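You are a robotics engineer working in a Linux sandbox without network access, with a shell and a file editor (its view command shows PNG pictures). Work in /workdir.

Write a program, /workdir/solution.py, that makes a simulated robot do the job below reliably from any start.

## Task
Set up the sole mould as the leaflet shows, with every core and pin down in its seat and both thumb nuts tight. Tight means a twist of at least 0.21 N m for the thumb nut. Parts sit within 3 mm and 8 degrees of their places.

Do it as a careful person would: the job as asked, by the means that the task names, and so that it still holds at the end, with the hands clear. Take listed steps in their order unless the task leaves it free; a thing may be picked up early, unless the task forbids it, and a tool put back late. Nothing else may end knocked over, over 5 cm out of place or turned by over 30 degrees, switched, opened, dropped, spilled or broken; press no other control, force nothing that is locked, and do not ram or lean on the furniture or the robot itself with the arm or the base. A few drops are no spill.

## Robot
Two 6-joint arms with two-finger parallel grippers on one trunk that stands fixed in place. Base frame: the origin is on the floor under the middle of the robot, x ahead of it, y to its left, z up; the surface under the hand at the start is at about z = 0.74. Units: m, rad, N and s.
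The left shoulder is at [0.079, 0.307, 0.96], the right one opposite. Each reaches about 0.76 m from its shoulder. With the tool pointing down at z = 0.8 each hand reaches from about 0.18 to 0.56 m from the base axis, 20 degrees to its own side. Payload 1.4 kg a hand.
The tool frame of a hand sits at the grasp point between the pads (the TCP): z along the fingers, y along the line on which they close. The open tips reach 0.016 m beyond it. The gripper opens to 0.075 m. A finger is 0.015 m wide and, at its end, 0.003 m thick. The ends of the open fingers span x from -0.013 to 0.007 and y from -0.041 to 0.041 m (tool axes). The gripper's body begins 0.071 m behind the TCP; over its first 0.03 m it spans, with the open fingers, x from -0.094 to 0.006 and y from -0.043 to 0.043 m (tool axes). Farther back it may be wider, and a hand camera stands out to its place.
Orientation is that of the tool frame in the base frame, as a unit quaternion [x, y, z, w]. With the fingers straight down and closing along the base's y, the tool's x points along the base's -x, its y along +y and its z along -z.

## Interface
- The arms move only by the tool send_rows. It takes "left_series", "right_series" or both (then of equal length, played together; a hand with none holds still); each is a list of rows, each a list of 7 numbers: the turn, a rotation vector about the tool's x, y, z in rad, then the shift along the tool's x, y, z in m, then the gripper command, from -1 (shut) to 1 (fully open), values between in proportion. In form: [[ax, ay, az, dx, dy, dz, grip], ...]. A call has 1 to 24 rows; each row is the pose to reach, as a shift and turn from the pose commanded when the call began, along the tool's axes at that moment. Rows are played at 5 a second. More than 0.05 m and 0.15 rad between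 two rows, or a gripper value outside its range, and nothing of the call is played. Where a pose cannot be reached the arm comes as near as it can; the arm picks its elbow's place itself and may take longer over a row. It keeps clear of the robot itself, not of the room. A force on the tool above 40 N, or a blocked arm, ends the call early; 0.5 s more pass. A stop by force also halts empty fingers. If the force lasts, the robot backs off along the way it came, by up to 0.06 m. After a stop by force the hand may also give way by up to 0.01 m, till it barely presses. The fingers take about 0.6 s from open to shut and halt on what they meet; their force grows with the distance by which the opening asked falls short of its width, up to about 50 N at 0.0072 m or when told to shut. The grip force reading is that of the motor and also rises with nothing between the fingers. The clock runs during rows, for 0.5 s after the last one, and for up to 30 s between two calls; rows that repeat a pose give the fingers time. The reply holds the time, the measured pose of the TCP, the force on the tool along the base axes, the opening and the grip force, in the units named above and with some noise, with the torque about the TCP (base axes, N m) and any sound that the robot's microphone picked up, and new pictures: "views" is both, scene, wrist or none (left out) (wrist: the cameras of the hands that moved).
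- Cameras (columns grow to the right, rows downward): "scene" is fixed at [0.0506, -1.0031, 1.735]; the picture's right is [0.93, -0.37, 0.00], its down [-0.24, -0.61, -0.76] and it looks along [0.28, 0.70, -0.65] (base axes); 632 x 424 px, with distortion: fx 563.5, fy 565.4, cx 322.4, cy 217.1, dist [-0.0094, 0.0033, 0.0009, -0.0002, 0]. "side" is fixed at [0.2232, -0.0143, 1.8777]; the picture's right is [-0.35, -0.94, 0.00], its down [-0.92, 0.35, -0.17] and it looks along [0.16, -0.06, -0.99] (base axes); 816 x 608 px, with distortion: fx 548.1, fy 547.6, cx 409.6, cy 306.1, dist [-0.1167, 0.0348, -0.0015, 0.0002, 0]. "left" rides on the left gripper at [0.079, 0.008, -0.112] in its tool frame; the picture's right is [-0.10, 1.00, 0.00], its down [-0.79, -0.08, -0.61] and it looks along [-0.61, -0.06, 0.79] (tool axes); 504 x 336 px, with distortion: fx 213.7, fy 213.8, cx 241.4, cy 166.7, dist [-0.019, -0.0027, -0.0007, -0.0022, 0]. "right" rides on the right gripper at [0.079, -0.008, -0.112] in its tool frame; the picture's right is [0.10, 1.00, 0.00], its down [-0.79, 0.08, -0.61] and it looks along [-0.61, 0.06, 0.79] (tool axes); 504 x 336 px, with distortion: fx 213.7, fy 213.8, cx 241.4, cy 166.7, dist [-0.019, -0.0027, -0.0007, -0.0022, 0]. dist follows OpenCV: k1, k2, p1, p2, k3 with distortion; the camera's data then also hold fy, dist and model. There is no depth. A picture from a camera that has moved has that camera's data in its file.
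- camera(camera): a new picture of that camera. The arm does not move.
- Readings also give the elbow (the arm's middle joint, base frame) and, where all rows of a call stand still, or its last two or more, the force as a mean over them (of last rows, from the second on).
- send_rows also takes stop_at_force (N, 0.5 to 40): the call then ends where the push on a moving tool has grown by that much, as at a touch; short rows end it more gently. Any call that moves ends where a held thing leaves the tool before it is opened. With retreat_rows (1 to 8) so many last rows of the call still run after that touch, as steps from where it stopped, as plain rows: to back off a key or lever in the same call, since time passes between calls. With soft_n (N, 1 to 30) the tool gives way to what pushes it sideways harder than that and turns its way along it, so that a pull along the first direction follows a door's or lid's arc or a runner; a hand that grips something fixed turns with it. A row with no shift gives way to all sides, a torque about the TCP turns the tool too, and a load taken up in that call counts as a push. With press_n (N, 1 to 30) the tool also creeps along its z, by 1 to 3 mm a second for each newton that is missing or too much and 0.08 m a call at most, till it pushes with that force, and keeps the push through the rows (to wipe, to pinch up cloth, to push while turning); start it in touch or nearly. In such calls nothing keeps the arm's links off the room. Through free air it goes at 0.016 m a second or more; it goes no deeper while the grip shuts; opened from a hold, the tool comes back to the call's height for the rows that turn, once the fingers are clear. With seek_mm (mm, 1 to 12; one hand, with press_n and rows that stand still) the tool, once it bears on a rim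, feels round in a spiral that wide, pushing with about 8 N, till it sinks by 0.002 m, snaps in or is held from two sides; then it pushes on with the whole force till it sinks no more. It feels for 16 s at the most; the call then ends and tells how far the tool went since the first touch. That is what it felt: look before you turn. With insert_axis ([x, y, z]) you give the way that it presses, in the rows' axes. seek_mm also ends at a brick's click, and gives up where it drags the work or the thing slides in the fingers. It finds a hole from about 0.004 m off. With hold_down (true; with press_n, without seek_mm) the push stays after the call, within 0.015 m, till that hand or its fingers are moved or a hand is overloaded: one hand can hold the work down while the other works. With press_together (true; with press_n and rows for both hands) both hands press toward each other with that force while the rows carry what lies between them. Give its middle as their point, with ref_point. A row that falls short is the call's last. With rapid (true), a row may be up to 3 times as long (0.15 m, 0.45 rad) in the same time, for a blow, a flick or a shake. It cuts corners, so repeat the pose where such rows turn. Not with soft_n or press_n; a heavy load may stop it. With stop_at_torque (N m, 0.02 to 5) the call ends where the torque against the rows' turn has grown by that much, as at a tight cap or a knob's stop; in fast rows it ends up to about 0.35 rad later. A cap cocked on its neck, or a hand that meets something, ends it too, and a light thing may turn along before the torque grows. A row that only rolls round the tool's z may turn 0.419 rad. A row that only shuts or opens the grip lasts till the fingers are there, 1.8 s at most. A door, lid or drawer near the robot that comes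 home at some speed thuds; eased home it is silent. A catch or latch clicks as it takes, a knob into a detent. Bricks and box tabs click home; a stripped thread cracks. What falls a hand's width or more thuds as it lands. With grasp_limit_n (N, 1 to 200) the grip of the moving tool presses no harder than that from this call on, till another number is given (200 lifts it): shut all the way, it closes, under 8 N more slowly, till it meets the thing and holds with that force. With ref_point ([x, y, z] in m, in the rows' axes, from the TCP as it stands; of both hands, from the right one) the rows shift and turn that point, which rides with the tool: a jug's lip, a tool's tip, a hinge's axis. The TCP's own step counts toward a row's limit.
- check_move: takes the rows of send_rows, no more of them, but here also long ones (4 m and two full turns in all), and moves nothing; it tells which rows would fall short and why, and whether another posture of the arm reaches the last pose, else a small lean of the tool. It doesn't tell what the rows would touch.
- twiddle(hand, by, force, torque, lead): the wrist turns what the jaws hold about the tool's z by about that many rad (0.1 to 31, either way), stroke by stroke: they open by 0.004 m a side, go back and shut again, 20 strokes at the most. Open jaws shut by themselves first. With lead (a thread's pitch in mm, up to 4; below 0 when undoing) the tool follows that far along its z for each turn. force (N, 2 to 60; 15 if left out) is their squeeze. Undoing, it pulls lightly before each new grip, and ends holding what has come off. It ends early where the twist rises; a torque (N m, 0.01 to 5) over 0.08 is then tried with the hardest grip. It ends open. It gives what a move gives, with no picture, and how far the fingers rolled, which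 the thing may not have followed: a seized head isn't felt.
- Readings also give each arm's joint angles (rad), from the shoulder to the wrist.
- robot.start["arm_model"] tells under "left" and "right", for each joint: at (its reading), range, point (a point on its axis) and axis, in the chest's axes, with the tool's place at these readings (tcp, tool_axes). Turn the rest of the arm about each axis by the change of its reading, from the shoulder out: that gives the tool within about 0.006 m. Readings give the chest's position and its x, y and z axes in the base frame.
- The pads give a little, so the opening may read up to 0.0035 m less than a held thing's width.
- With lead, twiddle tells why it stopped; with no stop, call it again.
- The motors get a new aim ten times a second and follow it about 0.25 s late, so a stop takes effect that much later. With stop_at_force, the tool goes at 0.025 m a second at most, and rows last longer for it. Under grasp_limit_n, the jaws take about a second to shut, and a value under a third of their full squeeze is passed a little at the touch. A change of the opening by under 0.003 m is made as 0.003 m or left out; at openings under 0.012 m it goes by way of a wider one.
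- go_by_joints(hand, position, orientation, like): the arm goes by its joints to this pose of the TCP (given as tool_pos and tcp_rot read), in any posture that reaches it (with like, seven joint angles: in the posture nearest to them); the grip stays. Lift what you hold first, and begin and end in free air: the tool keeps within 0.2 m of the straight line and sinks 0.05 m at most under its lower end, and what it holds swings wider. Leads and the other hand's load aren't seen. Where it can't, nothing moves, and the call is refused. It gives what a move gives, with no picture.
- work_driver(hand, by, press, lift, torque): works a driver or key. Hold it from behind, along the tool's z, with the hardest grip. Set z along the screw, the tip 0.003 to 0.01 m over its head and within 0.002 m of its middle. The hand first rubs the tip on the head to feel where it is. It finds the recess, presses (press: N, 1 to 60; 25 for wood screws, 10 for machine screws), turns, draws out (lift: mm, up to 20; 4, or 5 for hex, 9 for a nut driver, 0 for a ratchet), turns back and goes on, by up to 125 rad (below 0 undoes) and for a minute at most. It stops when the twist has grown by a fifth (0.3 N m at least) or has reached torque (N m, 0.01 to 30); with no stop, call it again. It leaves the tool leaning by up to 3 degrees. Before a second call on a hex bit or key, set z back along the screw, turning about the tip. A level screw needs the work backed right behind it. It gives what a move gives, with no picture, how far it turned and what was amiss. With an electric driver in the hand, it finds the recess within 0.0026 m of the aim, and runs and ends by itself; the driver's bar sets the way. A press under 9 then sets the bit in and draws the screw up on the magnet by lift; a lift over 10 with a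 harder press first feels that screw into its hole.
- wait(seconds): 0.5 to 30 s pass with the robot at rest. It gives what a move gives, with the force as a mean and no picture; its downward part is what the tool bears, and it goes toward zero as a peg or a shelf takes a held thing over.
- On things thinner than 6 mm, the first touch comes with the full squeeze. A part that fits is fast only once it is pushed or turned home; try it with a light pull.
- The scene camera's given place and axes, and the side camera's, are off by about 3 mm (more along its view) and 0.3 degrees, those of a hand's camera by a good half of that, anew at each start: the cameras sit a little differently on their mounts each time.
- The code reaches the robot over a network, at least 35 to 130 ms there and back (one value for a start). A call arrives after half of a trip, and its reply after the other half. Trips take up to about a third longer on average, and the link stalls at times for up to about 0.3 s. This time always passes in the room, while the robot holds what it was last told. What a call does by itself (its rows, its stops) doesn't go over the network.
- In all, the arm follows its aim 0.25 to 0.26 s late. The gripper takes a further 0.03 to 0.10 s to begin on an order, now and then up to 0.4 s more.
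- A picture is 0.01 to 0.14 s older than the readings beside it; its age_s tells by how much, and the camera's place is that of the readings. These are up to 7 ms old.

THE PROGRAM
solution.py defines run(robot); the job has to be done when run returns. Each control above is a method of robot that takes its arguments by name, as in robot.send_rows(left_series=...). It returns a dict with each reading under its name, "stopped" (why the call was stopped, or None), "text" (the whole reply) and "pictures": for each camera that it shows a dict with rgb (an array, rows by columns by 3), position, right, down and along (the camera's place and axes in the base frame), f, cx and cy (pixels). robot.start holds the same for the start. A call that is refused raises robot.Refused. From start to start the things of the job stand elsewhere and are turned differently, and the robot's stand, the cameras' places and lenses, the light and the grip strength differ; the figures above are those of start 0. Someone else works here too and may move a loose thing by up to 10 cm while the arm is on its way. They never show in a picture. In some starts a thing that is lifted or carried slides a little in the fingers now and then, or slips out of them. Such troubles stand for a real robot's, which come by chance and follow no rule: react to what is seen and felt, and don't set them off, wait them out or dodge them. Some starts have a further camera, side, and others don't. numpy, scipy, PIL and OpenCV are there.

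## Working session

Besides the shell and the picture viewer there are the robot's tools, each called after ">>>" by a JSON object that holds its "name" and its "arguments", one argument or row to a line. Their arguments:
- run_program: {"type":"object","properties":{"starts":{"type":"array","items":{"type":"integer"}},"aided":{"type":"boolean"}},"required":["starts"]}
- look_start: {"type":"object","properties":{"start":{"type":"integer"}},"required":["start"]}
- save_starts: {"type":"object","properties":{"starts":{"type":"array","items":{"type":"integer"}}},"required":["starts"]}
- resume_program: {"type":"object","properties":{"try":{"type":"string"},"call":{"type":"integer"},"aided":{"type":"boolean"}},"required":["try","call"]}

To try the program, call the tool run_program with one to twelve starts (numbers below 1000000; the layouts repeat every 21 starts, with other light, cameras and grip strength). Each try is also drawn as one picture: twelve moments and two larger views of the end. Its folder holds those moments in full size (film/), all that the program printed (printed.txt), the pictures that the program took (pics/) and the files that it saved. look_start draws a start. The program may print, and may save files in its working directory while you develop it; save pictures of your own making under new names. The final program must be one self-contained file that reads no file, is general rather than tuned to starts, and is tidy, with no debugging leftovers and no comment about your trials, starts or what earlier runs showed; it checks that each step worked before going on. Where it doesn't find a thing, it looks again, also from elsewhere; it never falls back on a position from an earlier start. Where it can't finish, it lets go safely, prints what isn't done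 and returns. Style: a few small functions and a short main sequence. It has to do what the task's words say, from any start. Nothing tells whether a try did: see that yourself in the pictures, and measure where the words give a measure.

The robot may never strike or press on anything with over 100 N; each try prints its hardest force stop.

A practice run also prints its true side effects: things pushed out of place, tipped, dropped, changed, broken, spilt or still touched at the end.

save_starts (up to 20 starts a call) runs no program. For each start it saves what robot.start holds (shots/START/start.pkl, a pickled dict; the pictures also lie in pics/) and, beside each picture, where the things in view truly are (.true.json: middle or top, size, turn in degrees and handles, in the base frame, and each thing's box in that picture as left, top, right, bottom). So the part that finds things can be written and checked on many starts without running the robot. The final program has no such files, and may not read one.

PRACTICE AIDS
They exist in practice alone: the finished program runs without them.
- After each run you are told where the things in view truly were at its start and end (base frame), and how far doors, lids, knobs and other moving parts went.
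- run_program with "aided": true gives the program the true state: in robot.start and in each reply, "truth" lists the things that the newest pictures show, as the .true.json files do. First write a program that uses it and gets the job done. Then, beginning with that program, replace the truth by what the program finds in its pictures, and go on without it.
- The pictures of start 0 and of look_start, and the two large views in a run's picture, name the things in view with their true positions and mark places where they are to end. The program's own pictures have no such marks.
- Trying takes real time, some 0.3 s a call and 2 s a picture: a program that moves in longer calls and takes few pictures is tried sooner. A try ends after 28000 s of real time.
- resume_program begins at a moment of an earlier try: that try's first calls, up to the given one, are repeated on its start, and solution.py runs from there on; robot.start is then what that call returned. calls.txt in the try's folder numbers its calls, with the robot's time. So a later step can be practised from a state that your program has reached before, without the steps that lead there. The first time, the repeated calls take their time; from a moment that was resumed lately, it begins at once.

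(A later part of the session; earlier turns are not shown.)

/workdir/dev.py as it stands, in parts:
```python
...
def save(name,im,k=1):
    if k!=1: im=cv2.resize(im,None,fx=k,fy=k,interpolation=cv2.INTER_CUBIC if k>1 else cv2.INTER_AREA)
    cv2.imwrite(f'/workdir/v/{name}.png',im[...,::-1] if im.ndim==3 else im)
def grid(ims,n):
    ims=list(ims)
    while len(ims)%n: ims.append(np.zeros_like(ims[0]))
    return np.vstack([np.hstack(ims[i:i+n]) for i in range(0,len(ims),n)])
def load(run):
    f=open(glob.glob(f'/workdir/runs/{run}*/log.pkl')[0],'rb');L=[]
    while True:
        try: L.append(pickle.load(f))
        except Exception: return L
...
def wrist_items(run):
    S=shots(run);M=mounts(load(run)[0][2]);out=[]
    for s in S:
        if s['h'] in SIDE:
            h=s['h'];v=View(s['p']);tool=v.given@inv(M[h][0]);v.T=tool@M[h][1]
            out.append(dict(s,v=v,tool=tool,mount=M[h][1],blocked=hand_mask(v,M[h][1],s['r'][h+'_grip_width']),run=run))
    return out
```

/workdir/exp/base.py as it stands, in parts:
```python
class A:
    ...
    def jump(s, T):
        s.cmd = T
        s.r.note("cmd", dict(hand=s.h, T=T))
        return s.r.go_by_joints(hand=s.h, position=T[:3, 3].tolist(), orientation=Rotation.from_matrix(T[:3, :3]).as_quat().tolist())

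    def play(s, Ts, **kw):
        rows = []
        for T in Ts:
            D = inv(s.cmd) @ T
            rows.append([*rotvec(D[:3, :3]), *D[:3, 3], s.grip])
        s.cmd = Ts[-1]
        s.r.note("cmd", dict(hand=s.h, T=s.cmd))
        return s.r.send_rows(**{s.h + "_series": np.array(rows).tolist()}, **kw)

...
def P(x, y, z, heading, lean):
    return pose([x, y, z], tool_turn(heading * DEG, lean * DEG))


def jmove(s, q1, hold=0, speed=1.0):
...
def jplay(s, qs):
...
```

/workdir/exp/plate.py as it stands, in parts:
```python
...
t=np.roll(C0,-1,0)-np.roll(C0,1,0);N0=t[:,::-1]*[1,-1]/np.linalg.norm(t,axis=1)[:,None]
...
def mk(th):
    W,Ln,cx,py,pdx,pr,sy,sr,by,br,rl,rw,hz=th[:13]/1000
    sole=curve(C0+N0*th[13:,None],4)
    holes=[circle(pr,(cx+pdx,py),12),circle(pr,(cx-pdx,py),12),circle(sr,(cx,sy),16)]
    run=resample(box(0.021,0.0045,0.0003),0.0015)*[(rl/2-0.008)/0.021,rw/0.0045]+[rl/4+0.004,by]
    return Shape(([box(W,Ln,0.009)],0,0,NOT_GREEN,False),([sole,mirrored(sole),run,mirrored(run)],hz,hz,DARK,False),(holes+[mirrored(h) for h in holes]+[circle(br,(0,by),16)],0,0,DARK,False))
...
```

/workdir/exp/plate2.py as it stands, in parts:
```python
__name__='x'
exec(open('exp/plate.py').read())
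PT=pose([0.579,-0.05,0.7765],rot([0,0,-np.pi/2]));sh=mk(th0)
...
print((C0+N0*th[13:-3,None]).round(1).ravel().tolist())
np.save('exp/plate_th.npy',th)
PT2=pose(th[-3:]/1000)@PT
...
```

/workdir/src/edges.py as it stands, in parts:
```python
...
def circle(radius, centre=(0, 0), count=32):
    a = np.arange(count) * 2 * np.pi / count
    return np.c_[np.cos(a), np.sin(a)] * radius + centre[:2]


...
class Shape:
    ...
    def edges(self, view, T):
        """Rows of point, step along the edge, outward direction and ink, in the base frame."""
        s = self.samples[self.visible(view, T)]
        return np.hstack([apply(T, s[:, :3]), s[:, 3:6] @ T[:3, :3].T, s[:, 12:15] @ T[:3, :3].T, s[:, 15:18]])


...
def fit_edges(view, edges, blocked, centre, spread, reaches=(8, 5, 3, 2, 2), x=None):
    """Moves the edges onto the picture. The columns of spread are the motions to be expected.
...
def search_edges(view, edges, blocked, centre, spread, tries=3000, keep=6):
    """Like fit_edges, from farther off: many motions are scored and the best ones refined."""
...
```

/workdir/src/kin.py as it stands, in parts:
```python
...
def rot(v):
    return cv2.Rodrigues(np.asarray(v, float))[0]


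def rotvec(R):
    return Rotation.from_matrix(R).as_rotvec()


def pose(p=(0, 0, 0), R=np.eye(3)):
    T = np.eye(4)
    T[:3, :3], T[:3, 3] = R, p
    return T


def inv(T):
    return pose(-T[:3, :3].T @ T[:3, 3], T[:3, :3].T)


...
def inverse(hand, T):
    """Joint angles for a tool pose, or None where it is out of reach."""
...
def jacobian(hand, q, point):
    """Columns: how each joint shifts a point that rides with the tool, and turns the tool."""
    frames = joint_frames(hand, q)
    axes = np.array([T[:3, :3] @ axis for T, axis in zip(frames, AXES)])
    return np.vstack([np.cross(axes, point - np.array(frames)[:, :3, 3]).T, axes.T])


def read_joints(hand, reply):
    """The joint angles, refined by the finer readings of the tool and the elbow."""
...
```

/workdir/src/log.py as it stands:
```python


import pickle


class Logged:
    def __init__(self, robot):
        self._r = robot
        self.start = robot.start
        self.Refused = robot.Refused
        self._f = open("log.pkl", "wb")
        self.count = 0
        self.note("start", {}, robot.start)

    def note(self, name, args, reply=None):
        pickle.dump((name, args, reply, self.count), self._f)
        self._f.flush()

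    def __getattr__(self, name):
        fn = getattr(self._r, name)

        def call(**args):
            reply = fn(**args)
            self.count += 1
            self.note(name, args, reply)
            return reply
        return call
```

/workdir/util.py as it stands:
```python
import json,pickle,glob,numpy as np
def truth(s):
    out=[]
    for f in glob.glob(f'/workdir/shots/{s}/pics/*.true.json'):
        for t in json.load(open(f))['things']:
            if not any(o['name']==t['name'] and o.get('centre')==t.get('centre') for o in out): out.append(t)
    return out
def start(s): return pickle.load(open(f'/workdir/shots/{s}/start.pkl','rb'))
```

>>> {"name": "run_program", "arguments": {
  "starts": [1,7]
}}

```text
start 1: the program ran to its end; ended at 214 s after 387 calls; force stops 0; side effects: none; picture: runs/006_start1/film.png
truly, at the start (base frame, m): heel core middle [0.395, 0.269, 0.75], turned -86.0 degrees; left toe core middle [0.56, 0.416, 0.749], turned -86.0 degrees; size stamp middle [0.413, -0.392, 0.761], turned -111.0 degrees; strap pin middle [0.454, -0.408, 0.761], turned -111.0 degrees; strap pin middle [0.44, -0.446, 0.761], turned -111.0 degrees; left mould ring middle [0.504, 0.158, 0.749], turned -101.0 degrees; heel core middle [0.476, 0.367, 0.75], turned -72.0 degrees; right toe core middle [0.566, 0.283, 0.749], turned -116.0 degrees; size stamp middle [0.399, -0.43, 0.761], turned -111.0 degrees; strap pin middle [0.492, -0.423, 0.761], turned -111.0 degrees; strap pin middle [0.477, -0.46, 0.761], turned -111.0 degrees; right mould ring middle [0.573, -0.268, 0.749], turned -104.0 degrees; sprue bush middle [0.523, -0.457, 0.76], turned -111.0 degrees; thumb nut middle [0.637, 0.282, 0.747], turned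 -100.0 degrees; thumb nut middle [0.79, 0.242, 0.747], turned -88.0 degrees; pin rack middle [0.464, -0.434, 0.75], turned -111.0 degrees
truly, at the end (base frame, m): heel core middle [0.395, 0.269, 0.75], turned -86.0 degrees; left toe core middle [0.56, 0.416, 0.749], turned -86.0 degrees; size stamp middle [0.413, -0.392, 0.761], turned -111.0 degrees; strap pin middle [0.454, -0.408, 0.761], turned -111.0 degrees; strap pin middle [0.44, -0.446, 0.761], turned -111.0 degrees; left mould ring middle [0.504, 0.158, 0.749], turned -101.0 degrees; heel core middle [0.476, 0.367, 0.75], turned -72.0 degrees; right toe core middle [0.566, 0.283, 0.749], turned -116.0 degrees; size stamp middle [0.399, -0.43, 0.761], turned -111.0 degrees; strap pin middle [0.492, -0.423, 0.761], turned -111.0 degrees; strap pin middle [0.477, -0.46, 0.761], turned -111.0 degrees; right mould ring middle [0.573, -0.268, 0.749], turned -104.0 degrees; sprue bush middle [0.523, -0.457, 0.76], turned -111.0 degrees; thumb nut middle [0.637, 0.282, 0.747], turned -100.0 degrees; thumb nut middle [0.79, 0.242, 0.747], turned -88.0 degrees; leaflet middle [0.851, -0.059, 0.873], turned -90.0 degrees

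start 7: the program ran to its end; ended at 374 s after 393 calls; force stops 0; side effects: none; picture: runs/006_start7/film.png
truly, at the start (base frame, m): heel core middle [0.398, 0.151, 0.75], turned -95.0 degrees; left toe core middle [0.555, 0.397, 0.749], turned -80.0 degrees; size stamp middle [0.495, -0.471, 0.761], turned -61.0 degrees; strap pin middle [0.533, -0.45, 0.761], turned -61.0 degrees; strap pin middle [0.553, -0.485, 0.761], turned -61.0 degrees; left mould ring middle [0.571, 0.147, 0.749], turned -93.0 degrees; heel core middle [0.418, 0.312, 0.75], turned -39.0 degrees; right toe core middle [0.559, 0.303, 0.749], turned -102.0 degrees; size stamp middle [0.514, -0.506, 0.761], turned -61.0 degrees; strap pin middle [0.568, -0.43, 0.761], turned -61.0 degrees; strap pin middle [0.588, -0.465, 0.761], turned -61.0 degrees; right mould ring middle [0.48, -0.3, 0.749], turned -95.0 degrees; sprue bush middle [0.615, -0.427, 0.76], turned -61.0 degrees; thumb nut middle [0.73, 0.307, 0.747], turned -91.0 degrees; thumb nut middle [0.678, 0.371, 0.747], turned -103.0 degrees; pin rack middle [0.559, -0.459, 0.75], turned -61.0 degrees
truly, at the end (base frame, m): heel core middle [0.398, 0.151, 0.75], turned -95.0 degrees; left toe core middle [0.555, 0.397, 0.749], turned -80.0 degrees; size stamp middle [0.495, -0.471, 0.761], turned -61.0 degrees; strap pin middle [0.533, -0.45, 0.761], turned -61.0 degrees; strap pin middle [0.553, -0.485, 0.761], turned -61.0 degrees; left mould ring middle [0.571, 0.147, 0.749], turned -93.0 degrees; heel core middle [0.418, 0.312, 0.75], turned -39.0 degrees; right toe core middle [0.559, 0.303, 0.749], turned -102.0 degrees; size stamp middle [0.514, -0.506, 0.761], turned -61.0 degrees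; strap pin middle [0.568, -0.43, 0.761], turned -61.0 degrees; strap pin middle [0.588, -0.465, 0.761], turned -61.0 degrees; right mould ring middle [0.48, -0.3, 0.749], turned -95.0 degrees; sprue bush middle [0.615, -0.427, 0.76], turned -61.0 degrees; thumb nut middle [0.73, 0.307, 0.747], turned -91.0 degrees; thumb nut middle [0.678, 0.371, 0.747], turned -103.0 degrees; leaflet middle [0.834, -0.089, 0.873], turned -96.0 degrees
```

```bash
cd /workdir; cat > exp/a3.py <<'E'
__name__='x'
exec(open('exp/plate.py').read())
th=np.load('exp/plate_th.npy');sh=mk(th[:-3]);PT=pose([0.579,-0.05,0.775],rot([0,0,-np.pi/2]))
tests={c+2:a for n,a,r,c in load('006_start1') if n=='test'}
C=None;rows=[]
for it in wrist_items('006_start1'):
    if it['c'] not in tests: continue
    v=it['v'];c=it['tool'][:3,3]
    if C is None: C=search_edges(v,sh.edges(v,PT),it['blocked'],c,[.004]*3+[.04]*3,6000,10)[0]
    v.T=inv(C)@v.T;D=fit_edges(v,sh.edges(v,PT),it['blocked'],c,[.01]*3+[.04]*3)[0];true=inv(D)@v.T@inv(it['mount'])
    q=inverse('right',it['tool']);J=jacobian('right',q,c)
    e=np.r_[true[:3,3]-c,rotvec(true[:3,:3]@it['tool'][:3,:3].T)]
    rows.append((tests[it['c']],q,e,J,read_joints('right',it['r'])))
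W=np.r_[1,1,1,.15,.15,.15]
print('read noise',np.std([r[1]-r[4] for r in rows],0)*1000)
for j in range(6):
    R=[r for r in rows if r[0]['j']==j];q0=np.mean([r[1][j] for r in R]);e0=np.mean([r[2] for r in R],0)
    print(j,'cmd ',' '.join('%4.0f'%(r[0]['a']*1000) for r in R))
    print(j,'read',' '.join('%4.0f'%((r[1][j]-q0)*1000) for r in R))
    print(j,'diff',' '.join('%4.1f'%(((r[2]-e0)*W)@(r[3][:,j]*W)/np.sum((r[3][:,j]*W)**2)*1000) for r in R),(np.std([r[2] for r in R],0)*1000).round(2))
out={};t=None
for n,a,r,c in load('006_start7'):
    if n=='test': t=a
    if n=='send_rows':
        q=read_joints('right',r)
        if t: out.setdefault(t['j'],[]).append('%d:%.1f'%(round(t['a']*1000),(q-ql)[t['j']]*1000));t=None
        ql=q
for j in out: print(j,' '.join(out[j]))
E
python3 - < exp/a3.py
```

```text
read noise [0.3876 0.9612 1.3961 0.8987 0.5845 0.5708]
0 cmd     3    6    9   13   16   19   22   25   22   19   16   13    9    6    3    0   -3   -6   -9  -13  -16  -19  -22  -25  -22  -19  -16  -13   -9   -6   -3    0
0 read   -3   -2    3    6    7   11   14   17   17   17   16   14   12   11   10    8    4    4    1   -5   -6  -13  -16  -17  -17  -17  -16  -15  -13  -12  -11  -11
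0 diff -3.3 -2.7 -3.1 -3.4 -3.2 -3.6 -3.7 -3.4 -3.3 -3.0 -2.2  0.3  1.9  3.0  3.5  3.6  3.0  3.5  3.5  3.2  3.4  3.6  3.7  3.0  2.7  2.3  1.7 -0.0 -2.0 -2.8 -3.3 -3.2 [0.69 1.6  0.16 0.7  0.7  2.65]
1 cmd     7   13   20   27   34   40   47   54   47   40   34   27   20   13    7    0   -7  -13  -20  -27  -34  -40  -47  -54  -47  -40  -34  -27  -20  -13   -7    0
1 read  -22  -21  -21  -10   -4   -2   17   17   17   18   18   18   17   17   16   17   17   15   14   12    3    2   -5  -17  -17  -17  -17  -16  -17  -16  -16  -15
1 diff -1.4 -1.4 -2.3 -2.7 -2.3 -2.7 -2.3 -2.3 -2.3 -2.3 -1.9 -1.3 -0.9 -0.0 -0.1  0.6  1.1  1.8  1.9  2.4  2.6  2.7  2.8  2.7  2.2  1.8  1.7  0.9  0.6  0.5  0.2 -0.4 [0.34 0.17 1.04 1.32 1.37 0.35]
2 cmd     5   10   16   21   26   32   37   42   37   32   26   21   16   10    5    0   -5  -10  -16  -21  -26  -32  -37  -42  -37  -32  -26  -21  -16  -10   -5    0
2 read   14   14   16   15   32   31   32   32   32   32   32   32   31   32   26   13   11    1  -18  -26  -26  -41  -41  -41  -42  -33  -31  -32  -31  -23  -21  -21
2 diff  0.6  0.2 -0.6 -0.2 -0.3 -0.1 -0.8 -0.5 -0.5 -0.8 -0.1 -0.3  0.5 -0.2  0.0  0.4  1.0 -0.6  0.1 -0.3  0.1  0.1  0.4  0.2  0.6  0.9  0.3  0.7 -0.0 -0.5 -0.1  0.1 [0.14 0.17 0.27 1.95 1.3  0.38]
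3 cmd     6   11   17   22   28   33   39   44   39   33   28   22   17   11    6    0   -6  -11  -17  -22  -28  -33  -39  -44  -39  -33  -28  -22  -17  -11   -6    0
3 read   -2   -2   -1    7    7   12   25   26   26   30   30   31   28   23   23   22   19   12   -3   -3   -6  -25  -26  -26  -30  -29  -29  -29  -29  -27  -27  -27
3 diff -0.0 -0.6 -0.0 -1.1 -0.4 -1.8 -1.7 -0.9 -1.2 -1.4 -0.5  1.0 -0.4  1.2  0.7  0.5 -0.2  0.5 -0.2 -0.7  1.0  1.5  1.2  1.2  1.2  0.7  0.9 -0.4  0.4 -0.1  0.1 -0.0 [0.18 0.33 0.3  1.46 0.94 0.67]
4 cmd     5   10   15   20   25   30   35   40   35   30   25   20   15   10    5    0   -5  -10  -15  -20  -25  -30  -35  -40  -35  -30  -25  -20  -15  -10   -5    0
4 read    0    1    2    2    6   10   13   16   16   17   16   16   15   13   13   12   12    4    4   -3   -3  -18  -18  -18  -18  -18  -17  -17  -16  -16  -14  -14
4 diff -1.2 -1.8 -0.6 -4.0 -4.5 -4.6 -4.9 -6.0 -4.6 -2.3 -3.2 -2.4 -0.5  0.3  2.7  0.9  1.0  1.4  2.4  2.3  4.7  2.8  5.3  7.6  5.0  3.6  3.1  0.6 -0.1 -1.4  0.1 -1.7 [0.38 0.6  0.13 1.71 1.46 1.53]
5 cmd     5    9   14   19   23   28   33   37   33   28   23   19   14    9    5    0   -5   -9  -14  -19  -23  -28  -33  -37  -33  -28  -23  -19  -14   -9   -5    0
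5 read   -5   -3   -2    4    4   11   18   23   23   22   23   22   21   21   21   10    8    6   -5   -7   -8  -18  -20  -20  -20  -20  -19  -19  -18  -18  -15  -15
5 diff -0.5 -0.9 -1.5 -1.0 -1.0 -1.0 -1.4 -1.4 -1.6 -0.9 -1.1 -0.2  0.7  0.7  0.6  1.2  1.4  0.8  1.4  1.3  1.4  1.1  1.2  1.0  1.1  1.1  0.2  0.3 -0.4 -0.7 -1.1 -1.1 [0.17 0.36 0.11 0.59 0.31 0.89]
0 -6:0.1 -6:-0.4 6:-0.4 6:-0.3 -7:0.2 -7:-0.3 7:0.5 7:-0.4 -8:0.1 -8:0.0 8:-0.2 8:-0.3 -10:-0.0 -10:0.1 10:0.1 10:0.0 -11:0.1 -11:0.2 11:0.3 11:0.2 -12:0.0 -12:-0.0 12:-0.5 12:-0.4 -14:-0.2 -14:-0.7 14:0.5 14:0.5 -16:-0.2 -16:-0.4 16:0.8 16:2.0
1 -30:-0.5 -30:0.0 30:0.2 30:0.0 -36:-0.0 -36:-0.1 36:0.1 36:0.2 -42:-0.6 -42:-1.3 42:0.2 42:0.4 -48:-1.2 -48:-0.1 48:0.1 48:0.1 -54:-0.2 -54:-0.2 54:-0.3 54:0.6 -60:-0.6 -60:-5.5 60:0.2 60:7.1 -69:-3.4 -69:0.0 69:13.5 69:0.9 -78:-8.6 -78:-5.9 78:21.6 78:39.1
2 -20:-0.2 -20:-0.9 20:-0.1 20:-0.1 -24:0.2 -24:-0.3 24:0.2 24:0.5 -28:0.1 -28:-1.1 28:1.3 28:0.4 -32:-0.4 -32:-0.1 32:12.1 32:5.3 -36:-2.4 -36:-1.8 36:10.6 36:10.8 -40:-0.5 -40:-0.3 40:16.3 40:19.0 -46:-0.3 -46:0.9 46:26.0 46:19.8 -52:-9.0 -52:-2.3 52:9.0 52:12.5
3 -22:-5.4 -22:-0.0 22:0.2 22:-0.4 -26:0.6 -26:-0.6 26:0.2 26:0.3 -31:-5.1 -31:-4.0 31:2.0 31:0.1 -35:-4.0 -35:-1.6 35:4.7 35:11.1 -40:-8.8 -40:-2.1 40:4.3 40:3.4 -44:-9.9 -44:-12.0 44:8.7 44:8.5 -51:-5.9 -51:-7.3 51:8.4 51:9.5 -57:-7.0 -57:-19.2 57:11.6 57:10.7
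4 -18:-0.3 -18:0.5 18:0.2 18:0.4 -22:-0.3 -22:-0.1 22:0.1 22:1.1 -25:-0.1 -25:-0.2 25:1.2 25:0.9 -29:-2.1 -29:-2.4 29:4.1 29:3.0 -32:-4.1 -32:-4.6 32:2.5 32:2.0 -36:-4.5 -36:-5.5 36:5.4 36:1.7 -41:-4.8 -41:-8.5 41:8.5 41:5.4 -47:-10.5 -47:-8.7 47:8.7 47:9.3
5 -16:0.1 -16:-0.3 16:-0.2 16:0.1 -19:-0.2 -19:-0.1 19:0.3 19:1.7 -22:-0.4 -22:-2.8 22:1.3 22:2.2 -26:-2.7 -26:-2.9 26:2.2 26:4.2 -29:-3.5 -29:-2.5 29:4.1 29:1.9 -32:-3.1 -32:-4.3 32:5.9 32:6.7 -37:-7.0 -37:-8.8 37:7.0 37:7.6 -42:-8.4 -42:-11.4 42:7.6 42:7.4
```

```bash
cd /workdir; cat > exp/e4.py <<'E'


def run(robot):
    robot = Logged(robot)
    rng = np.random.default_rng(int(robot.start["left_tool_pos"][0] * 1e4))
    band = np.array([6, 28, 17, 22, 18, 14]) / 1000
    s = A(robot, "right")
    s.jump(P(0.3, -0.38, 0.92, 0, 0)); s.q = inverse(s.h, s.cmd)
    q0 = inverse("right", P(0.57, -0.10, 0.88, 25, 30))
    lo = np.array([[14, 52, 28, 25, 20, 16], [16, 55, 30, 28, 22, 18], [16, 55, 30, 28, 22, 18], [8, 28, 17, 20, 16, 13], [10, 36, 20, 22, 18, 14]]) / 1000
    hi = np.array([[35, 80, 50, 60, 55, 50], [45, 95, 60, 80, 70, 70], [45, 95, 60, 80, 70, 70], [22, 48, 35, 40, 36, 30], [28, 56, 40, 50, 44, 40]]) / 1000
    for shape in range(5):
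        for pair in ((1, 4), (2, 5), (3, 0)):
            lag = []
            for d in (1, -1):
                d = d * np.array([1, 1, -1, 1, 1, 1])
                jmove(s, q0 - d * 0.1); r = jplay(s, [q0 - d * 0.1 * a for a in (0.7, 0.4, 0.15, 0, 0, 0)])
                lag.append(q0 - read_joints(s.h, r))
            bias = np.mean(lag, 0)
            robot.note("bias", dict(bias=bias, band=np.abs(lag[0] - lag[1]) / 2))
            r = jplay(s, [read_joints(s.h, r) + bias])
            for k in range(26):
                now = read_joints(s.h, r)
                m = np.isin(np.arange(6), pair)
                q = np.where(m, now + bias, s.q)
                d = np.sign(q0 - now + rng.normal(0, 0.015, 6)) * m
                a = d * rng.uniform(lo[shape], hi[shape]); b = d * band
                seq = [[a, 0], [-0.8 * b, a, -0.8 * b, 0], [a, -b, 0], [a, a, a, a, 0], [a, a, 0]][shape]
                r = jplay(s, [q + x for x in seq])
                robot.note("test", dict(shape=shape, a=a, dq=read_joints(s.h, r) - now))
E
cat src/kin.py src/cam.py src/log.py exp/base.py exp/e4.py > solution.py
```

```text
(no output)
```

>>> {"name": "run_program", "arguments": {
  "starts": [3,5]
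}}

```text
start 3: the program ran to its end; ended at 601 s after 466 calls; force stops 0; side effects: none; picture: runs/007_start3/film.png
truly, at the start (base frame, m): heel core middle [0.497, 0.26, 0.75], turned -123.0 degrees; left toe core middle [0.556, 0.39, 0.749], turned -95.0 degrees; size stamp middle [0.415, -0.412, 0.761], turned -98.0 degrees; strap pin middle [0.459, -0.419, 0.761], turned -98.0 degrees; strap pin middle [0.453, -0.458, 0.761], turned -98.0 degrees; left mould ring middle [0.603, 0.145, 0.749], turned -82.0 degrees; heel core middle [0.374, 0.372, 0.75], turned -66.0 degrees; right toe core middle [0.581, 0.278, 0.749], turned -77.0 degrees; size stamp middle [0.41, -0.452, 0.761], turned -98.0 degrees; strap pin middle [0.498, -0.425, 0.761], turned -98.0 degrees; strap pin middle [0.493, -0.464, 0.761], turned -98.0 degrees; right mould ring middle [0.602, -0.271, 0.749], turned -107.0 degrees; sprue bush middle [0.537, -0.45, 0.76], turned -98.0 degrees; thumb nut middle [0.744, 0.285, 0.747], turned -113.0 degrees; thumb nut middle [0.76, 0.34, 0.747], turned -69.0 degrees; pin rack middle [0.474, -0.441, 0.75], turned -98.0 degrees
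truly, at the end (base frame, m): heel core middle [0.497, 0.26, 0.75], turned -123.0 degrees; left toe core middle [0.556, 0.39, 0.749], turned -95.0 degrees; size stamp middle [0.415, -0.412, 0.761], turned -98.0 degrees; strap pin middle [0.459, -0.419, 0.761], turned -98.0 degrees; strap pin middle [0.453, -0.458, 0.761], turned -98.0 degrees; left mould ring middle [0.603, 0.145, 0.749], turned -82.0 degrees; heel core middle [0.374, 0.372, 0.75], turned -66.0 degrees; right toe core middle [0.581, 0.278, 0.749], turned -77.0 degrees; size stamp middle [0.41, -0.452, 0.761], turned -98.0 degrees; strap pin middle [0.498, -0.425, 0.761], turned -98.0 degrees; strap pin middle [0.493, -0.464, 0.761], turned -98.0 degrees; right mould ring middle [0.602, -0.271, 0.749], turned -107.0 degrees; sprue bush middle [0.537, -0.45, 0.76], turned -98.0 degrees; thumb nut middle [0.744, 0.285, 0.747], turned -113.0 degrees; thumb nut middle [0.76, 0.34, 0.747], turned -69.0 degrees; leaflet middle [0.86, -0.074, 0.873], turned -84.0 degrees

start 5: the program ran to its end; ended at 630 s after 466 calls; force stops 0; side effects: none; picture: runs/007_start5/film.png
truly, at the start (base frame, m): heel core middle [0.369, 0.263, 0.75], turned -112.0 degrees; left toe core middle [0.572, 0.406, 0.749], turned -108.0 degrees; size stamp middle [0.377, -0.418, 0.761], turned -67.0 degrees; strap pin middle [0.418, -0.401, 0.761], turned -67.0 degrees; strap pin middle [0.433, -0.438, 0.761], turned -67.0 degrees; left mould ring middle [0.609, 0.151, 0.749], turned -78.0 degrees; heel core middle [0.406, 0.374, 0.75], turned -95.0 degrees; right toe core middle [0.548, 0.317, 0.749], turned -98.0 degrees; size stamp middle [0.393, -0.454, 0.761], turned -67.0 degrees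; strap pin middle [0.455, -0.385, 0.761], turned -67.0 degrees; strap pin middle [0.47, -0.422, 0.761], turned -67.0 degrees; right mould ring middle [0.602, -0.269, 0.749], turned -88.0 degrees; sprue bush middle [0.501, -0.387, 0.76], turned -67.0 degrees; thumb nut middle [0.698, 0.296, 0.747], turned -65.0 degrees; thumb nut middle [0.772, 0.367, 0.747], turned -117.0 degrees; pin rack middle [0.442, -0.412, 0.75], turned -67.0 degrees
truly, at the end (base frame, m): heel core middle [0.369, 0.263, 0.75], turned -112.0 degrees; left toe core middle [0.572, 0.406, 0.749], turned -108.0 degrees; size stamp middle [0.377, -0.418, 0.761], turned -67.0 degrees; strap pin middle [0.418, -0.401, 0.761], turned -67.0 degrees; strap pin middle [0.433, -0.438, 0.761], turned -67.0 degrees; left mould ring middle [0.609, 0.151, 0.749], turned -78.0 degrees; heel core middle [0.406, 0.374, 0.75], turned -95.0 degrees; right toe core middle [0.548, 0.317, 0.749], turned -98.0 degrees; size stamp middle [0.393, -0.454, 0.761], turned -67.0 degrees; strap pin middle [0.455, -0.385, 0.761], turned -67.0 degrees; strap pin middle [0.47, -0.422, 0.761], turned -67.0 degrees; right mould ring middle [0.602, -0.269, 0.749], turned -88.0 degrees; sprue bush middle [0.501, -0.387, 0.76], turned -67.0 degrees; thumb nut middle [0.698, 0.296, 0.747], turned -65.0 degrees; thumb nut middle [0.772, 0.367, 0.747], turned -117.0 degrees; leaflet middle [0.857, 0.01, 0.873], turned -89.0 degrees
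```

```bash
cd /workdir; python3 - <<'E'
from dev import *
ims=[]
for sh in range(5):
  for j in range(6):
    im=np.full((200,240,3),255,np.uint8)
    for y in range(0,31,10): im[180-y*5]=200
    for x in range(0,100,20): im[:,int(x*2.4)]=200
    for run,col in(('007_start3',(255,0,0)),('007_start5',(0,0,255))):
        for n,a,r,c in load(run):
            if n=='test' and a['shape']==sh and a['a'][j]:
                s=np.sign(a['a'][j]);cv2.circle(im,(int(abs(a['a'][j])*2400),int(180-a['dq'][j]*s*5000)),3,col,-1 if s>0 else 1)
    cv2.putText(im,f's{sh} J{j+1}',(5,15),0,0.5,(0,0,0));ims.append(im)
save('a',grid(ims,6))
for run in('007_start3','007_start5'):
    B=np.array([np.r_[a['bias'],a['band']] for n,a,r,c in load(run) if n=='bias'])*1000;print(B.mean(0).round(1),B.std(0).round(1))
E
```

```text
[ 0.  -7.9 -0.9 -2.1 -0.6  0.7  7.5 33.6 21.5 26.8 15.1 14.1] [1.6 3.7 6.9 5.5 2.  1.9 1.8 3.9 7.6 5.4 1.9 1.9]
[-0.5 -7.8  0.8 -3.3  1.  -0.   6.6 31.5 20.2 23.  19.  15. ] [1.4 3.8 6.7 4.6 1.8 1.4 1.  3.4 6.4 4.8 1.5 0.9]
```

View /workdir/v/a.png

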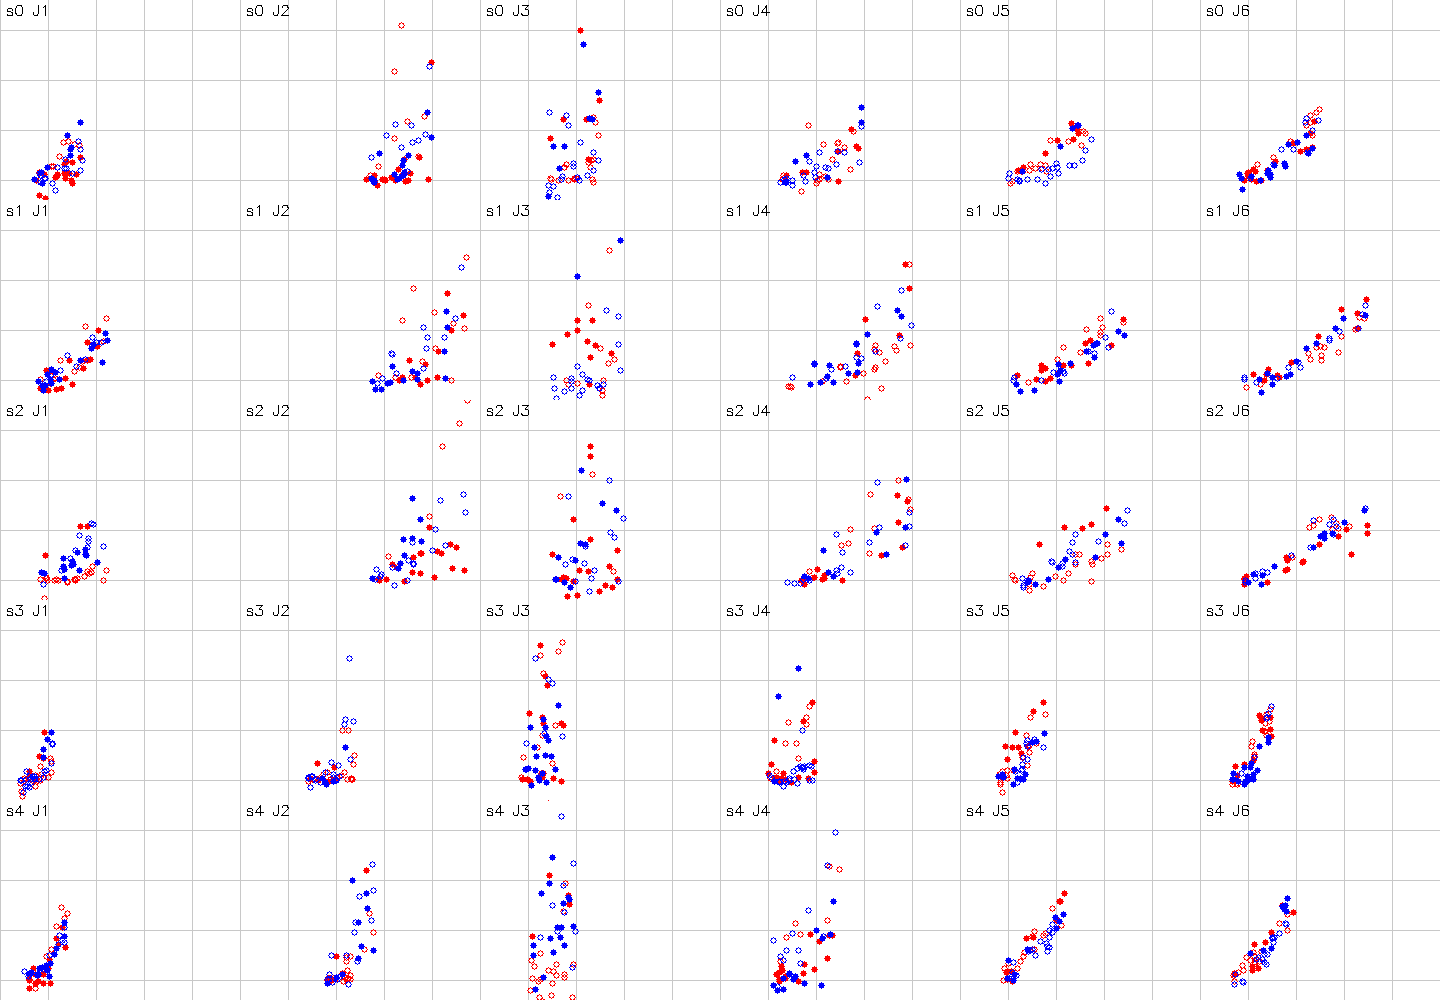

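```bash
cd /workdir; ls; ls src exp runs v | head -150; wc -l src/*.py exp/*.py dev.py
```

```text
dev.py
exp
kin0.py
pics
runs
shots
solution.py
src
start0
util.py
v
exp:
a3.py
avg.py
ba.py
base.py
e1.py
e2.py
e3.py
e4.py
err.py
err2.py
finger.py
finger2.py
plate.py
plate2.py
plate_avg.npy
plate_items.pkl
plate_th.npy
poses.pkl
rows.pkl
side_avg.npy

runs:
003_start2
004_start0
005_start2
005_start32
005_start9
006_start1
006_start7
007_start3
007_start5

src:
cam.py
edges.py
hand.py
kin.py
log.py

v:
a.png
b.png
c.png
   37 src/cam.py
  182 src/edges.py
   29 src/hand.py
  100 src/kin.py
   27 src/log.py
   28 exp/a3.py
   31 exp/avg.py
   39 exp/ba.py
   77 exp/base.py
   49 exp/e1.py
   37 exp/e2.py
   24 exp/e3.py
   30 exp/e4.py
   38 exp/err.py
   24 exp/err2.py
   14 exp/finger.py
   31 exp/finger2.py
   21 exp/plate.py
   41 exp/plate2.py
   56 dev.py
  915 total
```

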